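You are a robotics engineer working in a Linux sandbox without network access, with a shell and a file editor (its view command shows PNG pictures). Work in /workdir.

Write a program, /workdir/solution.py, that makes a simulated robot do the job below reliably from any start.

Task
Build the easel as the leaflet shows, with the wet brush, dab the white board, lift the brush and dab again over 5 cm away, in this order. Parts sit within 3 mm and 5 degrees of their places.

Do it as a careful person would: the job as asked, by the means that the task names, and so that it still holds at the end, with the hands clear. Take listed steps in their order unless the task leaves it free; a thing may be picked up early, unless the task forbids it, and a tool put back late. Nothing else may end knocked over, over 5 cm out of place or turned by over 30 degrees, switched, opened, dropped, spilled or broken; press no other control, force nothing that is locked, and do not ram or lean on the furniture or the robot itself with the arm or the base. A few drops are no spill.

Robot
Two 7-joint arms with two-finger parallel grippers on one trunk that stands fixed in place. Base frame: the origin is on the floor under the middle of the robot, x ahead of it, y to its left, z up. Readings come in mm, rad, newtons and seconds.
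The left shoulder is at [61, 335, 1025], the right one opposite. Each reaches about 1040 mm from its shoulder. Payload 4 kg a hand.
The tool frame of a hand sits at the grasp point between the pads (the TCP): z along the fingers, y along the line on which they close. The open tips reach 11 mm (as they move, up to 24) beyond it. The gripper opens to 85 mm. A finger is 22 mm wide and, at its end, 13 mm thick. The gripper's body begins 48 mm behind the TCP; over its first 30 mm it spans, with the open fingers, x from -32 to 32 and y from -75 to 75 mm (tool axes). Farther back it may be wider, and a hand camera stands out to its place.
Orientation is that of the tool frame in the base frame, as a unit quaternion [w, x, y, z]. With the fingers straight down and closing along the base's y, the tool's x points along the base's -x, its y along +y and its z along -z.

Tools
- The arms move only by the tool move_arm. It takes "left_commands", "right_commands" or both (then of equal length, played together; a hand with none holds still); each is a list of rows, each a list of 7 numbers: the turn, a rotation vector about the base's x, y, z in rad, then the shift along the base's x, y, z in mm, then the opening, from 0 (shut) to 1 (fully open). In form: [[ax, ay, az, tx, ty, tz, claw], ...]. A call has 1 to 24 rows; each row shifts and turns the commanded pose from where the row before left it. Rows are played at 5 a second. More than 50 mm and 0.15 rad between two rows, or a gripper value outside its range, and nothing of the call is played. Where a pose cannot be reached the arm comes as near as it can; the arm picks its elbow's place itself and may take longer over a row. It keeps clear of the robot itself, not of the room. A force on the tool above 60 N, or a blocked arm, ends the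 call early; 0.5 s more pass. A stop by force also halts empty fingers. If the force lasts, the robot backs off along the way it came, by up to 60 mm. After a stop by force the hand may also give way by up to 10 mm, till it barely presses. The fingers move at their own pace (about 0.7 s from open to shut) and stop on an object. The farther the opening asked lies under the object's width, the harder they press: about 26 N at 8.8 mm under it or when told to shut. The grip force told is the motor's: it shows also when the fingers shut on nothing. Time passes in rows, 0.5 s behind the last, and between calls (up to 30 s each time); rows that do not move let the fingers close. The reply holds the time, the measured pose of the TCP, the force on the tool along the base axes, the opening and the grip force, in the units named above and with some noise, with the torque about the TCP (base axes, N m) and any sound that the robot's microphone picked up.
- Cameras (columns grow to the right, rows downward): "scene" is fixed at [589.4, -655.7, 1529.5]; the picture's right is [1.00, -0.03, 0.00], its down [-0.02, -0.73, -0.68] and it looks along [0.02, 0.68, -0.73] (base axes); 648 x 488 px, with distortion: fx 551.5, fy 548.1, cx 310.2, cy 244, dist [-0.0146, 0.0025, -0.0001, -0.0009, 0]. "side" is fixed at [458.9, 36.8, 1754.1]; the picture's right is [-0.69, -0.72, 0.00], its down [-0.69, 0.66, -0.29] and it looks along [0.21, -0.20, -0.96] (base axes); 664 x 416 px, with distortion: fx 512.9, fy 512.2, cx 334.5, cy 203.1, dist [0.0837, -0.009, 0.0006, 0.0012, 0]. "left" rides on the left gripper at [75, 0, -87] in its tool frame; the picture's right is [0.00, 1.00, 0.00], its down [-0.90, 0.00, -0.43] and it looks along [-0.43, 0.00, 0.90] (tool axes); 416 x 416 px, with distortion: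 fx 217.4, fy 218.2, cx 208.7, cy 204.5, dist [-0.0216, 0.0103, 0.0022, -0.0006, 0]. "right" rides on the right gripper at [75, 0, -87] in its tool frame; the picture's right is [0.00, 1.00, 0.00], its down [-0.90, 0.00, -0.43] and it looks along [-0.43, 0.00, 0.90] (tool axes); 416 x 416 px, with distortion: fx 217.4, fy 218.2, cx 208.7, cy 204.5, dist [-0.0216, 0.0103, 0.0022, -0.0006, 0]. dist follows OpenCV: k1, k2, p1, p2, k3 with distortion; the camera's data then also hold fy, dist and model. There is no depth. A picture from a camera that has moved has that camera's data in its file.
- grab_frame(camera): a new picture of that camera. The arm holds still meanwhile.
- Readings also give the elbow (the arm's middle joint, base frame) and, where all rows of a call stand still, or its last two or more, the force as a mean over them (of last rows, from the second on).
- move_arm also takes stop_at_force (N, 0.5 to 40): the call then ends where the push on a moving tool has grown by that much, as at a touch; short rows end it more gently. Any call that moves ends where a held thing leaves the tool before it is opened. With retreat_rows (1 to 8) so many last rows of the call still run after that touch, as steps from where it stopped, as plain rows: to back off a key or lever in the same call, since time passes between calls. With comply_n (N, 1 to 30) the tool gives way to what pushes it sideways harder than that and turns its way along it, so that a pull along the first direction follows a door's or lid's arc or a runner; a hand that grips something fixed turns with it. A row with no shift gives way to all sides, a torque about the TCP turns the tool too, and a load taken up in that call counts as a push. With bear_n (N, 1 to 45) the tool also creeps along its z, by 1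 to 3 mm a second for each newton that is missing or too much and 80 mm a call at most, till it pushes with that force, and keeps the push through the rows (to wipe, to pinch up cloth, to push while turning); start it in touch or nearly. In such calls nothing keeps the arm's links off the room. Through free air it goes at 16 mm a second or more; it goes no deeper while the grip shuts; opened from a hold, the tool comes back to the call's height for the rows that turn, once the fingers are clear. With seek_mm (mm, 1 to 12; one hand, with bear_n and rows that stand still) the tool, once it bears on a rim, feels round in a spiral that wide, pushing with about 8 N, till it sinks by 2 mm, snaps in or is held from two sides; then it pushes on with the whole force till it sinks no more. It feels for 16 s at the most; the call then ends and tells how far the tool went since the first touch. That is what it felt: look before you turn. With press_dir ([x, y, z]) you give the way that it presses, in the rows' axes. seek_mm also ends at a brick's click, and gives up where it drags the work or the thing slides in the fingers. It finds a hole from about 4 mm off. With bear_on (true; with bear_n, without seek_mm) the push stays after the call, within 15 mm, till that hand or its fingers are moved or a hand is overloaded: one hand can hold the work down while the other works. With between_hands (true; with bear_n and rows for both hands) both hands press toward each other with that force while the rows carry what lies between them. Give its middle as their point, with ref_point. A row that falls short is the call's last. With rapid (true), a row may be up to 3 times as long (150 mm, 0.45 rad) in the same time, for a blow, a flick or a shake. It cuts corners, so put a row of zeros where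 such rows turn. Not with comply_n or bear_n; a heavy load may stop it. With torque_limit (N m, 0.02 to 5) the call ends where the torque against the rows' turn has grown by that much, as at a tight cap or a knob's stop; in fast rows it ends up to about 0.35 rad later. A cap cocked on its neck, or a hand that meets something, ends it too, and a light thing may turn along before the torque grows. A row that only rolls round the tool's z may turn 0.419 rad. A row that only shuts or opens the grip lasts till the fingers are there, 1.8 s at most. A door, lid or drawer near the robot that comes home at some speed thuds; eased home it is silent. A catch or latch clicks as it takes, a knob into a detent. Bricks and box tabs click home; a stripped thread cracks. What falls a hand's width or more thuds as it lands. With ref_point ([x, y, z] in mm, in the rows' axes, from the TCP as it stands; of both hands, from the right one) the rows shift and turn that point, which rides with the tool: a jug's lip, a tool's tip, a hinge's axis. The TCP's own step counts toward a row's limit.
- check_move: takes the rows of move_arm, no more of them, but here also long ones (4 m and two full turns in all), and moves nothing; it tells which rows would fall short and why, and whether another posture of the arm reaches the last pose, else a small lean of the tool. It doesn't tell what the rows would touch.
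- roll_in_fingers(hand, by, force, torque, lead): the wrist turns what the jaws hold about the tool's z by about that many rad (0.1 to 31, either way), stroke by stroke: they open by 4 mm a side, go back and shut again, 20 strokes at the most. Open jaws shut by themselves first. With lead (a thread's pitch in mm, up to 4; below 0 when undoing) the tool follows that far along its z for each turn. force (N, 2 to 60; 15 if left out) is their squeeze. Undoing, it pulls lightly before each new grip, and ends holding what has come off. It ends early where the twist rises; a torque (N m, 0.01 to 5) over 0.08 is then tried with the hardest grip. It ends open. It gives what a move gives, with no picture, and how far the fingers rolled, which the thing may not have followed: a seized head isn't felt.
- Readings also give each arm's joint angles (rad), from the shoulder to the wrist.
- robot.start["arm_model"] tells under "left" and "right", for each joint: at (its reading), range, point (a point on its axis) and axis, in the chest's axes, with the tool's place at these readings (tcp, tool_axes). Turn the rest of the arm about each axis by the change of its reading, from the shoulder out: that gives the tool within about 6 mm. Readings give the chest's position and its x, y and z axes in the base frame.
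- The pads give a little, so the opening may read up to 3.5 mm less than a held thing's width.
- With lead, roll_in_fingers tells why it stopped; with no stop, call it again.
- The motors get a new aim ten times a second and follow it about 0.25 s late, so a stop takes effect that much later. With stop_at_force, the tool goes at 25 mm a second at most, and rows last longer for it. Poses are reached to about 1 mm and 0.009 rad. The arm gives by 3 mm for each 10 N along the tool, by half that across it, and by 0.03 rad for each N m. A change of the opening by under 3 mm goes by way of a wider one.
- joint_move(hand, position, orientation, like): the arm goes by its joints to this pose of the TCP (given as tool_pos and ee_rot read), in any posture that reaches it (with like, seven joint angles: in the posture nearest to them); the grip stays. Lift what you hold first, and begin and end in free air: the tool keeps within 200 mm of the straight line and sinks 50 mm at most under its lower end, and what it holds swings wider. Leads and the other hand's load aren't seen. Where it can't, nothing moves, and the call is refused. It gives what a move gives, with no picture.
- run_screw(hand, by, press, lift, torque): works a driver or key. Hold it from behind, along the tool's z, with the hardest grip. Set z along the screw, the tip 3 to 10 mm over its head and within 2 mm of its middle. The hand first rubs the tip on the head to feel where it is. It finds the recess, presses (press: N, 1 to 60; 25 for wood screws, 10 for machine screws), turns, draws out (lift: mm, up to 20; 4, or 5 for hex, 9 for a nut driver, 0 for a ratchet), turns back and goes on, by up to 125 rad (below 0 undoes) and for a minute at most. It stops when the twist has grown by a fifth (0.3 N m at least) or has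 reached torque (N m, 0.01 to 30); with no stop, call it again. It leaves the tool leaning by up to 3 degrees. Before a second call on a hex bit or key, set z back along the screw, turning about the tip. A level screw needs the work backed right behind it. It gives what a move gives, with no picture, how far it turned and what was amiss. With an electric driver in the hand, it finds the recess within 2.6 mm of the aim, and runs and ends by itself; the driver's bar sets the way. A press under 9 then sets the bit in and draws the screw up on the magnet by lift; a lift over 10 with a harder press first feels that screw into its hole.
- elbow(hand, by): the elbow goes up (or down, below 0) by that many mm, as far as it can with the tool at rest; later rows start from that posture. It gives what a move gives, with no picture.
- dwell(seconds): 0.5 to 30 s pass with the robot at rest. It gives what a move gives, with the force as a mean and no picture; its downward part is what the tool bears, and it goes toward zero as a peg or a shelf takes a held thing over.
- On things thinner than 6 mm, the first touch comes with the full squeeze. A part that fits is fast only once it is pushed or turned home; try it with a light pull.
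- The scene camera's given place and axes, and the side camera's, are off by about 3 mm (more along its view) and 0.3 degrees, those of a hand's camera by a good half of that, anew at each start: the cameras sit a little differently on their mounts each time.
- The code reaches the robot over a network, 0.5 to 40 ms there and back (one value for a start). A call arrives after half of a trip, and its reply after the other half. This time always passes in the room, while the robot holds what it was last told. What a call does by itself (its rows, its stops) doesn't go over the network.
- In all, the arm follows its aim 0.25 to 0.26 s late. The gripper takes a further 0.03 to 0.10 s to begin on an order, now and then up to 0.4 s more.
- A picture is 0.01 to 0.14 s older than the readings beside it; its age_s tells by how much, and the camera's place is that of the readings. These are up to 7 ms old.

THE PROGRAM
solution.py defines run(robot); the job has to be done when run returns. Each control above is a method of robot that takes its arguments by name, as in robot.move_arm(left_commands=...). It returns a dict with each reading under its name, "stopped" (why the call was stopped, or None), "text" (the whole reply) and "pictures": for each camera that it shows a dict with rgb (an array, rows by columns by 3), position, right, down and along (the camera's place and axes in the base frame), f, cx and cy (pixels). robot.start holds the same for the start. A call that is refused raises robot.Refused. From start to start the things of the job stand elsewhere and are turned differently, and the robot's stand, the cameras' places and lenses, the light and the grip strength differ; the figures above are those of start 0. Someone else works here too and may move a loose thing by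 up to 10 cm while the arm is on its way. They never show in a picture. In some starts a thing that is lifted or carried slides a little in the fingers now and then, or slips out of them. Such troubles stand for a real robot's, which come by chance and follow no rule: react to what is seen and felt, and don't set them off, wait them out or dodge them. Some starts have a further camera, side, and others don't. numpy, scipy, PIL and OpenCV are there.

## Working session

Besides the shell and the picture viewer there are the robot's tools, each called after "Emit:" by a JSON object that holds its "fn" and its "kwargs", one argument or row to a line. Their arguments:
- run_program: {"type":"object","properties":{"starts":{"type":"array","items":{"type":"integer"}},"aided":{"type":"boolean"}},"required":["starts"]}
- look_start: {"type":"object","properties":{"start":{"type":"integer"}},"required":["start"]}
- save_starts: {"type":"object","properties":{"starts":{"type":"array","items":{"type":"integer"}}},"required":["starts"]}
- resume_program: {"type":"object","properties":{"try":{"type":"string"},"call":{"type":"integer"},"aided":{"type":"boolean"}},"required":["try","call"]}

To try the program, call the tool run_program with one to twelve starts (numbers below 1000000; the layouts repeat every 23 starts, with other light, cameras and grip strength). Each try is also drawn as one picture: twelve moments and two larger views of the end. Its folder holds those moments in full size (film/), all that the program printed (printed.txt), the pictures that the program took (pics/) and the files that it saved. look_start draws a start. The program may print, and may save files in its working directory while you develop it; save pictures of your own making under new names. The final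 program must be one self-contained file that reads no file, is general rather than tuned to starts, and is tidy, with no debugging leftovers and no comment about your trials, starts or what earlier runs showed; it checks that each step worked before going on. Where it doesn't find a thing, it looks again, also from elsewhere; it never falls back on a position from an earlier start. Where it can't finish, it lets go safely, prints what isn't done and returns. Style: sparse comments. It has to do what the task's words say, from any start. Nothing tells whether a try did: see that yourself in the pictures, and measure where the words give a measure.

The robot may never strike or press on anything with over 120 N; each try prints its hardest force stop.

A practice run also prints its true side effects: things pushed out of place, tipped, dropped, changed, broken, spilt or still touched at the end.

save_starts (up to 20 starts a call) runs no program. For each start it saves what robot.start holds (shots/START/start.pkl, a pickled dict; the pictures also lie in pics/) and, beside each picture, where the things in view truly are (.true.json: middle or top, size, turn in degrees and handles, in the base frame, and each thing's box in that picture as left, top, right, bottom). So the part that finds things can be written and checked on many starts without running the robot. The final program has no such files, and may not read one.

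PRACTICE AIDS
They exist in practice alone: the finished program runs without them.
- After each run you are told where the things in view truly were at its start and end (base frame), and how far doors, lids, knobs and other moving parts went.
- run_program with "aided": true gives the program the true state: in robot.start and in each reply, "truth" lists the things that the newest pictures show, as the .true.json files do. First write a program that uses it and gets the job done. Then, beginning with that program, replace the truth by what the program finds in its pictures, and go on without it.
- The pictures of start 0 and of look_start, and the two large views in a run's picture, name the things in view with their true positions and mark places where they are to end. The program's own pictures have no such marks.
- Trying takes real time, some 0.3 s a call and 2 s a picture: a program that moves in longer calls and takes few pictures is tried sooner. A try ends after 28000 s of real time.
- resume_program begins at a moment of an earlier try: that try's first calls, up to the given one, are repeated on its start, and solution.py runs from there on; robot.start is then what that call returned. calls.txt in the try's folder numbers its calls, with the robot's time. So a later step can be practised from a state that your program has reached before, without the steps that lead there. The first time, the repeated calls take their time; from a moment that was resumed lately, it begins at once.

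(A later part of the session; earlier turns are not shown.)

```bash
cd /workdir; cat src/h_hands.py
```

```text
    def azimuth(self, thing):
        """The direction of a thing's own y, in degrees."""
        return wrap(yaw_of(thing.T) + np.pi / 2) / DEG

    def group_of(self, thing):
        return next((group for group in self.groups if thing in group), None)

    def inspect(self, thing):
        """A picture from the arm on the thing's side."""
        if thing in self.cheeks and self.group_of(thing) is self.group_of(self.tray):
            self.left.opening = 85
            return [self.look_from(self.left, self.tray.at(-15, 0, 70), 250, self.azimuth(self.tray) - 40, 55)]
        middle = thing.at(thing.shape.centre)
        arm = self.left if middle[1] > 0 else self.right
        arm.opening, toward = 85, middle - arm.chain.shoulder
        tall = middle[2] > self.world.table + 60
        view = self.look_from(arm, middle, 320 if tall else 280, np.arctan2(toward[1], toward[0]) / DEG, 45 if tall else 65)
        self.park(arm)
        return [view]

    def post(self, arm, thing, base):
        """Set the arm where it can watch the thing come to its place; the brush's rest needs no watcher."""
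        if base is self.foot:
            aside, dip, reach = thing.way.watch
            spot = apply(base.T @ thing.place, (0, 70, 0) if thing is self.brush else 0.6 * thing.shape.centre + Z * 30)
            self.aim_camera(arm, spot, reach, self.azimuth(base) - aside * np.sign(arm.chain.shoulder[1]), dip)

    def face(self, arm, thing):
        """Turn the hand's camera on one face of the thing in the other hand."""
        middle, normal = thing.at(thing.shape.centre), thing.holder.T[:3, 1]
        toward = normal * np.sign(normal @ (middle - arm.chain.shoulder)) + 0.6 * unit(middle - arm.chain.shoulder)
        self.aim_camera(arm, middle, 330, np.arctan2(toward[1], toward[0]) / DEG, 40)

    def both_views(self):
        return [self.world.look(arm.side) for arm in self.world.arms]

    def settle_in_slot(self, thing, views):
        """Fit a part that may lean either way in its slot."""
        start, best = thing.T, (-1, None)
        for lean in (0, -0.08, 0.08):
            thing.T = start @ turn(Y * lean, Z * 6)
            best = max(best, (fit([[thing]], views, IN_SLOT, reaches=(4, 3, 2)), thing.T), key=lambda pair: pair[0])
            if best[0] > 0.8:
                break
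        thing.T = best[1]
        print("   slot", thing.name, round(best[0], 2), xyz(inv(start) @ thing.T))

    def measure_grip(self, thing, views):
        """Fit a held thing to the pictures; the farther it seems to have slid, the plainer that has to be."""
        start = thing.T
        best = 0, start
        for i, T in enumerate(slid_poses(thing, views)):
            thing.move(T)
            share = fit([[thing]], views, IN_HAND if thing.pinched() else FREE, reaches=(6, 4, 3, 2, 2))
            score = np.sum(thing.matches, 0) @ (1, -0.3) - 0.3 * min(thing.shape.apart(thing.T, start), 60) - 12 * (i > 0)
            if score > best[0]:
                best = score, thing.T
                if share > 0.75:
                    break
        thing.move(best[1])
        print("   load", thing.name, round(best[0]), i, round(share, 2), xyz(inv(start) @ thing.T))
        return best[0] > 0

    def check_load(self, arm, views):
        if not self.measure_grip(arm.load, views) and not self.measure_grip(arm.load, views + self.world.overview()):
            raise Trouble(f"the {arm.load.name} is not seen in the fingers")

    def best_fit(self, thing, poses, views):
        """Fit a loose thing from each of the poses and keep the best; returns the share of its edges seen there."""
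        twins = [other for other in self.world.things if other.shape is thing.shape and other is not thing]
        best = -np.inf, 0, thing.T
        for thing.T in poses:
            share = fit([[thing]], views, FREE, reaches=(5, 4, 3, 2, 2))
            if all(distance(thing.T, other.T)[0] > 12 for other in twins):
                best = max(best, (np.sum(thing.matches, 0) @ (1, -0.4), share, thing.T), key=lambda entry: entry[0])
            print("     try", round(share, 2), np.sum(thing.matches, 0).round(), thing.at(thing.shape.centre), thing.T[:3, 0], thing.T[:3, 2])
        _, share, thing.T = best
        return share

    def locate(self, thing):
        """Find a part that has come loose: back in its slot, or wherever else it has ended up."""
        world, spot = self.world, thing.at(thing.shape.centre)
        print("   locate", thing.name, spot)
        if self.group_of(thing):
            self.group_of(thing).remove(thing)
        for arm in world.arms:
            arm.opening = arm.opening if arm.clearance(arm.q) < 30 else 85
            self.park(arm)
        self.glance()
        views, (home, slot) = world.overview(), thing.home
        for reach, azimuths in ((420, (0, 55)), (300, (-10, 60)), (450, (25,)), (280, (20, 70))):
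            spot = np.array([max(spot[0], world.edge + 60), spot[1], world.table + 20])
            for arm in world.arms:
                for azimuth in azimuths:
                    with suppress(NoWay):
                        views.append(self.look_from(arm, spot, reach, -np.sign(arm.chain.shoulder[1]) * azimuth, 60))
                arm.opening = 85
                self.park(arm)
            fit(self.groups, views, FLAT)
            self.best_fit(thing, [home[0].T @ slot, thing.T] + fallen_poses(thing, views[-8:], world), views)
            share = self.best_fit(thing, thing.half_turns(), views)
            moved = np.linalg.norm((thing.at(thing.shape.centre) - spot)[:2])
            spot = thing.at(thing.shape.centre)
            if share > (0.5 if moved < 60 else 0.75):
                offset, angle = distance(thing.T, home[0].T @ slot)
                if offset < 5 and angle < 7 * DEG:
                    home.append(thing)
                thing.lost = False
                return
        raise Trouble(f"the {thing.name} has fallen and was not found")

    # ------------------------------------------------------------ taking hold

    def reach_for(self, thing, holds, base, places):
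        """Bring an open hand before the thing, for the easiest hold that serves at one of the places (if given)."""
        group = self.group_of(thing) or [thing]
        options = list(itertools.product(holds, places or [None]))
        picks = np.array([thing.T @ turn(Z * hold.twist) @ inv(hold.grip) for hold, _ in options])
        puts = np.array([base.T @ place @ inv(hold.grip) for hold, place in options]) if places else picks
        lift = self.lift(thing)

        def check(i, q):
            hold, place = options[i]
            q = arm.passable(q, [picks[i] @ BACK, picks[i]], hold.opening, thing, thing.T)
            q = arm.passable(q, [picks[i], lift @ picks[i]], hold.span, thing, ignore=group[:1])
            if q is None or place is None:
                return q is not None
            if direct and arm.chain.follow(q, line(lift @ picks[i], lift @ puts[i], 35, 0.12)) is None:
                return False
            return arm.serves(q_put[i], thing, hold.grip, base.T @ place)

        plans = []
        for arm in self.world.arms:
            q_put, strain = arm.chain.solve(puts)
            across = np.sign(arm.chain.shoulder[1]) * (thing.T[1, 3] - base.T[1, 3]) < 0
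            costs = ([hold.cost for hold, _ in options] + strain + arm.chain.solve(picks)[1] + 0.7 * across
                     + 0.3 * np.linalg.norm(gap(picks, puts)[:, :3], axis=1))
            for more, direct in ((0, True), (1.5, True), (3, True), (0.5, False), (3, False), (9, False)):
                limit = costs.min() + more
                plans.append((limit + 3 * (not direct), direct, arm, q_put, np.where(costs < limit + 1, costs, np.inf)))
        for cost, direct, arm, q_put, costs in sorted(plans, key=lambda plan: plan[0]):
            if np.isinf(cost):
                break
            self.park(arm.other)
            arm.opening = max(hold.opening for (hold, _), cost in zip(options, costs) if np.isfinite(cost))
            with suppress(NoWay):
                i = arm.travel(picks @ BACK, costs, margin=8, check=check)
                hold, thing.place = options[i]
                print("   hold", thing.name, arm.side, i, round(costs[i], 1), hold.twist / DEG, hold.span, arm.q)
                arm.set_opening(hold.opening)
                return arm, hold
        raise NoWay(f"the {thing.name} is out of reach")

    def lift(self, thing):
        return shift(thing.T[:3, 2] * thing.way.lift if self.group_of(thing) else Z * 45)

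    def shut_on(self, arm, thing, hold):
        """Go in and shut the fingers on the thing; if that fails, come out again."""
        goal = thing.T @ turn(Z * hold.twist) @ inv(hold.grip)
        arm.move(goal @ BACK @ shift(Z * 15))
        blocked = arm.move(goal, stop_at_force=5)
        if hold.press and not blocked:
            arm.move(goal @ shift(Z * hold.press), step=1, stop_at_force=2)
        print("   approach", blocked, xyz(inv(goal) @ arm.T), arm.force)
        if not blocked:
            arm.set_opening(0)
            print("   width", arm.width, arm.force)
            if abs(arm.width - hold.span) < 2 + 0.1 * hold.span:
                return True
            arm.set_opening(hold.opening)
        arm.move(goal @ BACK)
        return False

    def still_there(self, thing, views):
        group = self.group_of(thing)
        if group and not self.stayed(group, views):
            return False
        share = fit([[thing]], views, FREE / 4, reaches=(3, 2, 2))
        print("   there", thing.name, round(share, 2), np.sum(thing.matches, 0).round())
        thing.lost = share < 0.3 and np.sum(thing.matches, 0)[1] > 40
        return not thing.lost

    def take(self, thing, base, places):
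        """Pick the thing up from where it is."""
        self.glance()
        for _ in range(5):
            if thing.lost:
                self.locate(thing)
            group = self.group_of(thing)
            thing.home = thing.home or (group, inv(group[0].T) @ thing.T)
            views = self.inspect(thing)
            if not self.still_there(thing, views):
                continue
            if thing is self.board:
                thing.T = max(thing.half_turns(), key=lambda T: T[2, 2] + T[0, 0])
            holds = [hold for hold in thing.way.holds() if group is thing.home[0] or not hold.twist]
            try:
                arm, hold = self.reach_for(thing, holds, base, places)
            except NoWay:
                arm, hold = self.reach_for(thing, thing.way.other_holds(), base, None)
            if thing.place is not None:
                with suppress(NoWay):
                    self.post(arm.other, thing, base)
            views.append(self.world.look(arm.side))
            if not group or self.stayed(group, views[-1:]):
                fit([[thing]], views, FREE / 4, reaches=(3, 2, 2))
                if self.shut_on(arm, thing, hold):
                    break
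        else:
            raise Trouble(f"the {thing.name} could not be picked up")
        lift = self.lift(thing)
        if group:
            carry(group, thing.T @ turn(Z * hold.twist) @ inv(thing.T) @ group[0].T)
            group.remove(thing)
        arm.take_up(thing, hold.grip)
        blocked = arm.move(lift @ arm.aim, stop_at_force=15)
        print("   lifted", blocked, arm.width, arm.force)
        if blocked:
            thing.lost = True
            self.let_go(arm)
            raise Trouble(f"the {thing.name} is stuck")
        self.make_up_for_sag(arm)

    def make_up_for_sag(self, arm, views=None):
        """See whether the held thing has slid down in the fingers, and raise the hand by as much."""
        thing = arm.load
        heights = apply(thing.T, thing.shape.corners)[:, 2]
        self.check_load(arm, views or self.both_views() + self.world.overview())
        sag = heights.min() - apply(thing.T, thing.shape.corners)[:, 2].min()
        if sag > 8:
            arm.move(shift(Z * sag) @ arm.aim, stop_at_force=15)

    def hand_over(self, thing, base, places):
        """Pass the thing to the other hand, in a hold that serves at its place if there is one."""
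        world, giver, taker = self.world, thing.holder, thing.holder.other
        theirs = hand_balls(giver.width + 12)

        def has_room(hold):
            ours = hand_balls(hold.opening)
            apart = cdist(apply(inv(hold.grip), ours[:, :3]), apply(inv(thing.grip), theirs[:, :3]))
            return (apart - ours[:, 3:] - theirs[:, 3]).min() > 8

        def merit(hold):
            targets = base.T @ np.array(places)
            q, strain = taker.chain.solve(targets @ inv(hold.grip))
            costs = [s for T, p, s in zip(targets, q, strain) if s < 10 and taker.serves(p, thing, hold.grip, T)]
            return hold.cost + min(costs, default=20)

        def check(i, q):
            pick = spots[i] @ inv(hold.grip)
            if taker.passable(q_take[i], [pick, pick @ BACK], hold.opening, thing, spots[i]) is None:
                return False
            these, radii = giver.chain.balls(q, theirs)
            those, sizes = taker.chain.balls(q_take[i], hand_balls(hold.opening))
            return (cdist(these, those) - radii[:, None] - sizes).min() > 6

        self.park(taker)
        middles = lattice(world.edge + np.array([70, 170]), (-180, -60, 60, 180), world.table + np.array([130, 250]))
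        spots = np.array([pose(middles[i % len(middles)], R) @ shift(-thing.shape.centre)
                          for i, R in enumerate(Rotation.random(900, random_state=0).as_matrix())])
        holds = [hold for hold in thing.way.holds() + thing.way.other_holds()
                 if not hold.twist and not hold.press and has_room(hold)]
        for hold in sorted(holds, key=merit)[:6]:
            q_take, strain = taker.chain.solve(spots @ inv(hold.grip))
            with suppress(NoWay):
                giver.travel(spots @ inv(thing.grip), strain + (spots[:, 2, 3] - world.table) / 200, margin=20, check=check)
                print("   hand over", merit(hold), thing.T, giver.q)
                taker.opening = hold.opening
                for back in (BACK @ BACK, BACK):
                    taker.travel([thing.T @ inv(hold.grip) @ back], margin=3)
                    self.check_load(giver, self.both_views())
                if self.shut_on(taker, thing, hold):
                    opening = giver.width + 12
                    taker.take_up(giver.unload(), hold.grip)
                    giver.set_opening(opening)
                    giver.move(giver.aim @ BACK)
                    self.park(giver)
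                    return
            self.park(taker)
        raise Trouble(f"the {thing.name} cannot be passed to the other hand")

    def get(self, thing, base, places):
        """End up holding the thing so that it can be brought to one of the places on the base."""
        if not thing.holder:
            self.take(thing, base, places)
            if thing.place is not None:
< truncated lines 288-325 >
...middle) / np.repeat([DEG, 1], 3)

    def seat(self, thing, group):
        """Lower the held thing into its place on the first of the group, and let go once it is seen to be there."""
        arm, base, way = thing.holder, group[0], thing.way

        def above(x, y, height, entry=way.entry):
            return base.T @ shift(x, y, 0) @ entry @ thing.place @ shift(Z * height)

        def lower(goal, step, force):
            return arm.move(goal @ inv(thing.grip), step=step, stop_at_force=force)

        def height():
            return apply(inv(base.T @ thing.place), thing.T[:3, 3])[2]

        def views():
            return self.both_views() if base is self.foot else self.world.overview() + [self.world.look(arm.side)]

        hover, planned = None, thing.grip
        for x, y in [(0, 0)] * 4 + way.misses * 2:
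            if thing.has_slid(planned):
                self.get(thing, base, [thing.place])
                arm, hover, planned = thing.holder, None, thing.grip
            if hover is None:
                hovers = np.array([above(*hover) for hover in way.hovers])
                hover = hovers[self.bring(thing, base, hovers, np.arange(len(hovers)), [above(0, 0, 0)] * len(hovers))]
            seen = views()
            if not self.stayed(group, seen):
                hover = None
                continue
            self.make_up_for_sag(arm, seen)
            if thing.has_slid(planned):
                continue
            if not lower(above(x, y, way.depth + 5), 5, 5):
                print("   above", self.misplacement(thing, base))
                lower(above(x, y, -3), 2, way.force)
                print("   down", self.misplacement(thing, base), arm.force)
                if thing is self.bar and height() < 14:
                    self.draw_bar_in(arm, height, above(0, 0, 0, np.eye(4)) @ inv(thing.grip))
                if thing in self.cheeks and height() < 3.5:
                    arm.move(shift(-Z * 8) @ arm.aim, step=1, stop_at_force=12)
                if height() < 3.5:
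                    self.check_load(arm, views())
                    print("   seated", self.misplacement(thing, base), arm.force)
                    if (np.abs(self.misplacement(thing, base)) < way.slack).all():
                        break
            rise = max(way.depth + 5 - height(), 8)
            arm.move(shift(base.T[:3, :3] @ thing.place[:3, 2] * rise) @ arm.aim, step=4, comply_n=1.5)
            if not thing.has_slid(planned):
                lower(hover, 10, 10)
        else:
            raise Trouble(f"the {thing.name} does not go into its place")
        self.let_go(arm)
        thing.T = base.T @ thing.place
        group.append(thing)
        return views()

    def draw_bar_in(self, arm, height, upright):
        """Draw the bar lightly forward over the cheeks till it drops into their slots, and press it home.

        Drawn the other way, it would tip them.
        """
        forward = -self.foot.T[:3, 1]
        for _ in range(6):
            if height() < 8.3 or arm.force @ forward < -5:
                break
            arm.play([shift(forward * 0.4 * k) @ arm.aim for k in (1, 2, 3, 4)], settle=0, bear_n=3, press_dir=[0, 0, -1])
            print("   draw", xyz(inv(self.foot.T) @ self.bar.T), arm.force)
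        if height() < 8.3:
            goal = turn(gap(arm.aim, upright)[:3], self.bar.at(0, 0, 10)) @ arm.aim
            arm.play(line(arm.aim, goal, 1, 0.02), settle=6, bear_n=7, comply_n=1.5, press_dir=[0, 0, -1])
            print("   pressed", xyz(inv(self.foot.T) @ self.bar.T), arm.force)

    def sits_well(self, thing, base, views):
        """Whether the pictures show the thing at its place; if they do not, its pose is what they show."""
        share = fit([[thing]], views, FREE / 2, reaches=(4, 3, 2, 2))
        off = np.abs(self.misplacement(thing, base))
        print("   verify", thing.name, round(share, 2), np.sum(thing.matches, 0).round(), self.misplacement(thing, base))
        limits = (8, 180, 8, 8, 20, 8) if thing is self.brush else (4, 4, 4, 2.8, 2.3, 3.2)
        if share > 0.35 and (off < limits).all():
            thing.T = base.T @ thing.place
            return True
        return False

    def install(self, thing, base, places):
        """Bring the thing from wherever it is to one of the places on the base."""
        group = self.group_of(base)
        self.get(thing, base, places)
        arm = thing.holder
        views = self.seat(thing, group)
        self.stayed(group, views)
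        if not self.sits_well(thing, base, views):
            for each in (arm.other, arm):
                self.park(each)
            thing.T = base.T @ thing.place
            if not self.sits_well(thing, base, self.inspect(thing) + self.world.overview() + views):
                raise Trouble(f"the {thing.name} is not in its place")

    # ------------------------------------------------------------ turning the foot

    def face_foot(self):
        """Slide the foot round between both hands till its front faces the robot."""
        world = self.world
        for stroke in range(12):
            self.glance()
            keep_off = [(self.bar.at(-68, 0, 0), 96, 40), (self.bar.at(68, 0, 0), 96, 40), (self.brush.at(0, 0, 0), 165, 12)]
            path = foot_path(world, self.foot, keep_off, 5 + stroke)
            if len(path) == 1:
                return
            for steps, presses in strokes(world, self.foot, path)[:40:3]:
                with suppress(NoWay):
                    self.slide(path[:steps + 1], presses)
                    break
            else:
                break
            self.stayed(self.easel, self.inspect(self.foot) + world.overview())
            print("   foot", steps, len(path) - 1, xyz(self.foot.T), xyz(inv(path[steps]) @ self.foot.T))
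        raise Trouble("the foot could not be turned to face the robot")

    def slide(self, path, presses):
        foot, arms = self.foot, self.world.arms
        for arm, press in zip(arms, presses):
            arm.opening = 0
            arm.travel([shift(Z * 40) @ foot.T @ press], margin=6,
                       check=lambda i, q: arm.chain.follow(q, path @ press) is not None)
        if self.stayed(self.easel, [self.world.look(arm.side) for arm in arms]):
            if not any(arm.move(foot.T @ press, step=5, stop_at_force=8) for arm, press in zip(arms, presses)):
                self.squeeze([path[0]] * 6)
                places = [path[0]] + [T for A, B in zip(path, path[1:]) for T in line(A, B, 6, 0.05)]
                for i in range(0, len(places) - 1, 24):
                    if not self.squeeze(places[i:i + 25]):
                        break
                self.part_hands()
            for arm in arms:
                arm.move(shift(Z * 40) @ arm.T)
        for arm in arms:
            arm.opening = 85
            self.park(arm)

    def squeeze(self, places):
        """Carry the foot through the poses, pressed between the hands; says whether that went through."""
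        foot, right, places = self.foot, self.right, np.array(places)
        rows, before = np.c_[gap(places[:-1], places[1:]), np.zeros(len(places) - 1)].tolist(), right.T
        reply = right.call("move_arm", left_commands=rows, right_commands=rows, between_hands=True, bear_n=18,
                           ref_point=(foot.at(0, 0, 29) - right.T[:3, 3]).tolist())
        self.left.aim = self.left.T
        print("   squeeze", reply["stopped"], self.left.force, right.force)
        if np.any(rows):
            moved = right.T @ inv(before) @ foot.T
            foot.T = flat(*moved[:2, 3], self.world.table, yaw_of(moved))
        return not reply["stopped"] and distance(foot.T, places[-1])[0] < 15

    def part_hands(self):
        """Ease the hands apart till neither presses on the foot."""
        left, right = self.world.arms
        out = unit((left.T - right.T)[:3, 3] * (1, 1, 0))
        for _ in range(12):
            free = max(abs(arm.force @ out) for arm in (left, right)) < 2
            rows = [[[0, 0, 0, *step, 0], [0] * 7] for step in (4 * out, -4 * out)]
            left.call("move_arm", left_commands=rows[0], right_commands=rows[1])
            right.aim = right.T
            print("   part", left.force, right.force, np.linalg.norm((left.T - right.T)[:3, 3]).round(1))
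            if free:
                return
        raise Trouble("the hands do not come off the foot")

    # ------------------------------------------------------------ painting

    def dab(self):
        """Touch the board with the brush, well away from any earlier mark, till a mark shows there."""
        brush, foot = self.brush, self.foot
        across = self.marks[0][1] + 70 if self.marks else -35
        angles = lattice((0, 15, -15, 30, -30), (10, 25, -5))

        def poses(off):
            return np.array([foot.T @ dab_pose(across, off, *pair) for pair in angles])

        depths, planned = [1.5, 3, 4.5, 6.5], None
        for _ in range(8):
            if planned is None or brush.has_slid(planned):
                self.get(brush, foot, [dab_pose(0, 20, *pair) for pair in ((0, 10), (25, 10), (-25, 10), (0, -5))])
                arm, planned = brush.holder, brush.grip
            i = self.bring(brush, foot, poses(30), np.abs(angles - (0, 10)).sum(1) / 30, poses(-5))
            views = self.both_views()
            if not self.stayed(self.easel, views):
                continue
            self.check_load(arm, views)
            if brush.has_slid(planned):
                continue
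            arm.move(poses(6)[i] @ inv(brush.grip))
            # The board gives way at a touch too light to feel, so the brush goes in by measure.
            arm.move(poses(-depths.pop(0))[i] @ inv(brush.grip), step=1, stop_at_force=2)
            print("   dab", apply(inv(self.board.T), brush.at(0, TIP, 0)), arm.force)
            arm.move(poses(40)[i] @ inv(brush.grip))
            mark = self.paint_mark(self.world.look(arm.other.side), across)
            print("   mark", mark)
            if mark is not None and all(np.linalg.norm(mark - other) > 55 for other in self.marks):
                self.marks.append(mark)
                return
            if not depths:
                break
        raise Trouble("the brush leaves no mark on the board")

    def paint_mark(self, view, across):
        """Where on the board's face a blue mark shows near that spot, if one does."""
        steps = np.arange(-12, 12.1, 0.5)
        spots = lattice(-2.3, across + steps, DAB_HEIGHT + steps)
        points = apply(self.foot.T @ BOARD_PLACE, spots)
        seen = np.isinf(view.depth(points - view.T[:3, 3], [self.brush])) & (sample(view.free, view.project(points)) > 0.9)
        r, _, b = sample(view.rgb, view.project(points)).T
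        cool = (b - r) / (b + r + 0.05)
        paint = seen & (r < 0.85 * np.median(r)) & (cool > np.median(cool) + 0.04)
        print("   paint", seen.mean().round(2), paint.sum(), np.median(cool).round(2), cool[seen].max(initial=0).round(2))
        return spots[paint].mean(0) if paint.sum() >= 8 else None

    # ------------------------------------------------------------ the whole job

    def check_easel(self):
        """Draw the hands back and see that every part still sits at its place."""
        views = []
        for arm in self.world.arms:
            self.park(arm)
        for arm in self.world.arms:
            side = np.sign(arm.chain.shoulder[1])
            views.append(self.look_from(arm, self.foot.at(0, 0, 90), 300, self.azimuth(self.foot) - 65 * side, 45))
            self.park(arm)
        self.stayed(self.easel, views)
        amiss = [part.name for part in self.easel[1:] if not self.sits_well(part, self.foot, views)]
        if amiss:
            print(f"Not done: the {' and the '.join(amiss)} did not stay in place.")

    def steps(self):
        fit_to_foot = partial(self.install, base=self.foot)
        return [("find the things", self.survey),
                ("turn the foot to face the robot", self.face_foot),
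                ("fit the first cheek", partial(fit_to_foot, self.cheeks[0], places=CHEEK_PLACES[:1])),
                ("fit the second cheek", partial(fit_to_foot, self.cheeks[1], places=CHEEK_PLACES[1:])),
                ("fit the cross bar", partial(fit_to_foot, self.bar, places=BAR_PLACES)),
                ("set the board on the easel", partial(fit_to_foot, self.board, places=[BOARD_PLACE])),
                ("dab the board", self.dab),
                ("dab the board again", self.dab),
                ("put the brush back", partial(self.install, self.brush, self.rest, [BRUSH_PLACE])),
                ("check the easel", self.check_easel)]

    def take_stock(self, trouble):
        """After a mishap, get the hands free and see how the held thing sits."""
        if isinstance(trouble, Slipped):
            arm, thing = trouble.arm, trouble.thing
            thing.T = shift(Z * (self.world.table + 60 - thing.at(thing.shape.centre)[2])) @ thing.T
            arm.set_opening(20)
            arm.move(arm.aim @ BACK, stop_at_force=8)
        for arm in sorted(self.world.arms, key=lambda arm: bool(arm.load)):
            if arm.load:
                with suppress(NoWay):
                    self.face(arm.other, arm.load)
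                self.make_up_for_sag(arm)
            if isinstance(trouble, NoWay):
                arm.unwind()
            if not arm.load:
                self.park(arm)
        self.glance()

    def attempt(self, step):
        """Carry out a step; after a mishap, begin it again from where things are."""
        mishap = None
        for _ in range(6):
            try:
                if mishap:
                    self.take_stock(mishap)
                return step()
            except Exception as trouble:
                print(f"Setback: {trouble}.")
                print("   ", _tb.format_exc())
                mishap = trouble
        raise mishap

    def stand_down(self):
        """Set down what is held, in its holder if that can be done, and draw the hands back."""
        for arm in self.world.arms:
            with suppress(Trouble, self.world.robot.Refused):
                if arm.load:
                    home, arm.load.place = arm.load.home
                    self.seat(arm.load, home)
            with suppress(Trouble, self.world.robot.Refused):
                if arm.load:
                    drop = apply(arm.load.T, arm.load.shape.corners)[:, 2].min() - self.world.table
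                    arm.move(shift(-Z * (drop + 3)) @ arm.aim, step=5, stop_at_force=4)
                    self.let_go(arm)
                self.park(arm)


def run(robot):
    job = Job(robot)
    steps = job.steps()
    for done, (_, step) in enumerate(steps):
        try:
            job.attempt(step)
        except Exception as trouble:
            job.stand_down()
            print(f"Stopped, as {trouble}. Not done: {'; '.join(name for name, _ in steps[done:])}.")
            return
```

```bash
cd /workdir; sed -n 282,332p src/h_hands.py; cat src/g_job.py
```

```text
    def get(self, thing, base, places):
        """End up holding the thing so that it can be brought to one of the places on the base."""
        if not thing.holder:
            self.take(thing, base, places)
            if thing.place is not None:
                return
        for _ in range(3):
            arm = thing.holder
            q, strain = arm.chain.solve([base.T @ place @ inv(thing.grip) for place in places])
            for i in np.argsort(strain):
                if thing.pinched() and strain[i] < 5 and arm.serves(q[i], thing, thing.grip, base.T @ places[i]):
                    thing.place = places[i]
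                    return
            self.hand_over(thing, base, places)
        raise Trouble(f"no hold on the {thing.name} serves")

    def let_go(self, arm):
        arm.unload()
        arm.set_opening(arm.width + (11 if arm.width < 8 else 15))
        arm.move(arm.aim @ BACK)

    # ------------------------------------------------------------ putting in place

    def bring(self, thing, base, goals, costs, ends):
        """Carry the thing to one of the goals, from which it can go on to its end, and have the other hand watch."""
        arm = thing.holder
        back = inv(thing.grip)
        for last in (False, True):
            try:
                i = arm.travel(goals @ back, costs, margin=0 if last else 3,
                               check=lambda i, q: arm.chain.follow(q, [ends[i] @ back]) is not None)
                break
            except NoWay:
                if last:
                    raise
                self.park(arm.other)
        self.post(arm.other, thing, base)
        return i

    def misplacement(self, thing, base):
        """How the thing is turned (degrees) and its middle shifted from its place, in its own axes."""
        middle = shift(thing.shape.centre)
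        return gap(middle, inv(base.T @ thing.place) @ thing.T @ middle) / np.repeat([DEG, 1], 3)

    def seat(self, thing, group):
        """Lower the held thing into its place on the first of the group, and let go once it is seen to be there."""
        arm, base, way = thing.holder, group[0], thing.way

        def above(x, y, height, entry=way.entry):
            return base.T @ shift(x, y, 0) @ entry @ thing.place @ shift(Z * height)

# ---------------------------------------------------------------- the job

class Job:
    def __init__(self, robot):
        self.world = world = World(robot)
        self.left, self.right = world.arms

        def thing(name, shape, x=0, z=0, way=None):
            return Thing(name, shape, shift(x, 0, world.table + z), way)

        self.foot, self.tray = thing("foot", FOOT), thing("parts tray", TRAY)
        self.cheeks = [thing("cheek", CHEEK, x, 6, CHEEK_WAY) for x in (0, -42)]
        self.bar = thing("cross bar", BAR, 42, 9, BAR_WAY)
        self.block, self.board = thing("board holder", BLOCK), thing("board", BOARD, 0, 6, BOARD_WAY)
        self.rest, self.brush = thing("brush rest", REST), thing("brush", BRUSH, 0, 28, BRUSH_WAY)
        self.easel, self.marks = [self.foot], []
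        self.parks = {arm: self.parking(arm) for arm in world.arms}
        self.groups = [self.easel, [self.tray, *self.cheeks, self.bar], [self.block, self.board], [self.rest, self.brush]]

    # ------------------------------------------------------------ looking

    def parking(self, arm):
        """Poses beside the work, and how much the arm would hide from the fixed cameras at each."""
        places = lattice((450, 360, 270), np.sign(arm.chain.shoulder[1]) * np.array([500, 430, 600]), (1060, 1130))
        poses = np.array([tool(place, -Z, -Y) for place in places])
        centres, radii = arm.balls(arm.chain.solve(poses)[0])
        hidden = np.zeros(len(poses))
        for name in self.world.fixed:
            eye = np.array(self.world.robot.start["pictures"][name]["position"])
            rays = unit(lattice((560, 700, 840), np.linspace(-280, 280, 5), self.world.table + 50) - eye)
            aside = np.linalg.norm(np.cross((centres - eye)[:, :, None], rays), axis=-1)
            hidden += (aside < radii[:, None] + 10).any(1).mean(-1)
        return poses, 6 * hidden + np.linalg.norm(places - places[0], axis=1) / 300

    def park(self, arm):
        poses, costs = self.parks[arm]
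        if np.linalg.norm(poses[:, :3, 3] - arm.T[:3, 3], axis=1)[costs < costs.min() + 0.5].min() > 5:
            try:
                arm.travel(poses, costs)
            except NoWay:
                arm.unwind()
                arm.travel(poses, costs)

    def aim_camera(self, arm, target, reach, azimuth, dip, roll=0):
        """Bring the hand's camera to about there (angles in degrees), unless it is there already."""
        options = lattice((0, 40, 90), (0, 15, -15, 30, -30), (0, 10, -10))
        goals = np.array([viewpoint(target, reach + far, (azimuth + round_) * DEG, (dip + up) * DEG, roll * DEG)
                          for far, round_, up in options])
        if not (np.abs(gap(goals, arm.T)) < np.repeat([0.08, 20], 3)).all(1).any():
            arm.travel(goals, np.abs(options) @ (0.012, 0.03, 0.03), margin=25)

    def look_from(self, arm, *where):
        try:
            self.aim_camera(arm, *where)
        except NoWay:
            self.park(arm.other)
            self.aim_camera(arm, *where)
        return self.world.look(arm.side)

    def survey(self):
        world = self.world
        for arm in sorted(world.arms, key=lambda arm: -abs(arm.T[1, 3])):
            self.park(arm)
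        world.things.clear()
        overview, missing = world.overview(), list(self.groups)
        views = list(overview)
        for spots in (((760, 410, 60), (690, 220, 10), (720, 50, 35)), ((800, 150, 0), (620, 0, 50)),
                      ((760, 330, -15), (800, -60, 25))):
            for arm, side in ((self.left, 1), (self.right, -1)):
                for x, y, azimuth in spots:
                    with suppress(NoWay):
                        views.append(self.look_from(arm, np.array([x, side * y, world.table]), 400, -side * azimuth, 62))
                self.park(arm)
            for group in list(missing):
                world.things += group
                if world.find(group, views, enough=0.36, swing=180):
                    missing.remove(group)
                    world.align(overview)
                else:
                    del world.things[-len(group):]
            if not missing:
                break
        else:
            raise Trouble(f"the {missing[0][0].name} was not found")
        world.map_clutter(views)
        close = self.calibrate()
        fit(self.groups, views + close, FLAT, [world.cameras[name] for name in world.fixed], reaches=(4, 3, 3))
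        world.debug.append([round(match(g), 2) for g in self.groups])
        for group in [group for group in self.groups if match(group) < 0.45]:
            if not world.find(group, views + close, swing=180):
                self.search(group, [])
        world.map_clutter(views + close)
        self.find_front(views + close)

    def calibrate(self):
        """Work out how the hand cameras sit on their mounts from pictures all round the foot."""
        world, foot = self.world, self.foot
        cameras = [world.cameras[arm.side] for arm in world.arms]
        for _ in range(3):
            views = []
            for arm, side in ((self.left, 1), (self.right, -1)):
                for azimuth, dip, roll in ((65, 55, 0), (30, 75, 100), (0, 55, 0), (30, 75, -100)):
                    views.append(self.look_from(arm, foot.at(0, 0, FOOT_TOP), 230, -side * azimuth, dip, roll))
                self.park(arm)
            fit([[foot]], views, FLAT + (0, 0, 0, 0, 0, 3), cameras, reaches=(6, 4, 3, 2, 2, 2))
            if all(found >= 0.4 * expected for found, expected in foot.matches):
                for group in self.groups[1:]:
                    carry(group, shift(Z * (foot.T[2, 3] - world.table)) @ group[0].T)
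                world.table = foot.T[2, 3]
                return views
            for camera in cameras:
                camera.error = np.zeros(6)
            self.search(self.easel, world.overview())
        raise Trouble("the foot does not look as it should")

    def label_evidence(self, view):
        """Above zero if the picture shows that the foot's label is where it is thought to be."""
        evidence = 0.0
        for side in (-1, 1):
            middle = apply(self.foot.T, lattice(np.linspace(-22, 22, 23), side * 65.2, (8, 10, 12)))
            beside = apply(self.foot.T, lattice((-55, -48, -41, 41, 48, 55), side * 65.2, (8, 10, 12)))
            shown = [points[view.sees(points, self.world.things)] for points in (middle, beside)]
            if len(shown[0]) > 30 and len(shown[1]) > 5:
                label, wall = (np.mean(sample(view.rgb, view.project(points))) for points in shown)
                top, bottom, end = view.project(apply(self.foot.T, [(0, 0, 18), (0, 0, 0), (1, 0, 18)] + Y * side * 65))
                height = abs(np.linalg.det([bottom - top, unit(end - top)]))
                evidence += side * np.clip((label / wall - 0.8) / 0.15, -1, 1) * ramp(height, 3, 8)
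                if height > 3: self.world.debug.append((side, round(float(label / wall), 2), round(float(height), 1)))
        return evidence

    def find_front(self, views):
        foot = self.foot
        evidence = sum(self.label_evidence(view) for view in views)
        for arm, side in itertools.product(self.world.arms, (-1, 1)):
            facing = -side * foot.T[:3, 1]
            if abs(evidence) < 1.2 and facing @ unit(foot.T[:3, 3] - arm.chain.shoulder) > -0.1:
                try:
                    view = self.look_from(arm, foot.at(0, side * 65, 9), 230, np.arctan2(facing[1], facing[0]) / DEG, 50)
                    self.park(arm)
                except Trouble:
                    continue
                fit([self.easel], [view], FLAT)
                evidence += self.label_evidence(view)
        self.world.debug.append(evidence)
        if abs(evidence) < 0.3:
            raise Trouble("the foot's label was not seen")
        if evidence < 0:
            foot.move(foot.T @ turn(Z * np.pi))

    def search(self, group, views):
        """Find a group that is not where it was, from further places if need be."""
        world, was = self.world, group[0].T[:3, 3]
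        print("   search", group[0].name)
        views = list(views)
        for azimuth in (10, 45):
            for arm in world.arms:
                if not arm.load:
                    side = np.sign(arm.chain.shoulder[1])
                    views.append(self.look_from(arm, was + Z * 40, 420, -side * azimuth, 62))
                    self.park(arm)
            if world.find(group, views):
                return
        raise Trouble(f"the {group[0].name} was not found again")

    def stayed(self, group, views):
        """Whether the group still stands where it did; either way its pose is brought up to date."""
        before, poses = group[0].T, [thing.T for thing in group]
        share = fit([group], views, FLAT)
        if group[0] in (self.tray, self.block):
            for part in group[1:]:
                self.settle_in_slot(part, views)
            share = fit([group], views, FLAT, reaches=(2, 2))
        print("   stayed", group[0].name, round(share, 2), np.sum([t.matches for t in group], 1).ravel().round(), xyz(inv(before) @ group[0].T)[:4])
        if share < 0.6:
            views, fitted = views + self.world.overview(), group[0].T
            share = fit([group], views, FLAT, reaches=(3,))
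            carry(group, fitted)
            print("   with overview", round(share, 2))
            if not self.world.find(group, views, before[:2, 3], (130, 130), max(share + 0.12, 0.45)) and share < 0.45:
                for thing, T in zip(group, poses):
                    thing.T = T
                self.search(group, views)
        offset, angle = distance(before, group[0].T)
        return offset < 4 and angle < 3 * DEG

    def glance(self):
        """Check by the fixed cameras that nothing has been moved."""
        views = self.world.overview()
        for group in [group for group in self.groups if group[0] in self.world.things]:
            before = group[0].T
            share = fit([group], views, FLAT, reaches=(3,))
            carry(group, before)
            self.world.debug.append(round(share, 2))
            if share < 0.4 and sum(n for thing in group for _, n in thing.matches) > 80:
                self.world.find(group, views, before[:2, 3], (130, 130), share + 0.2)
```

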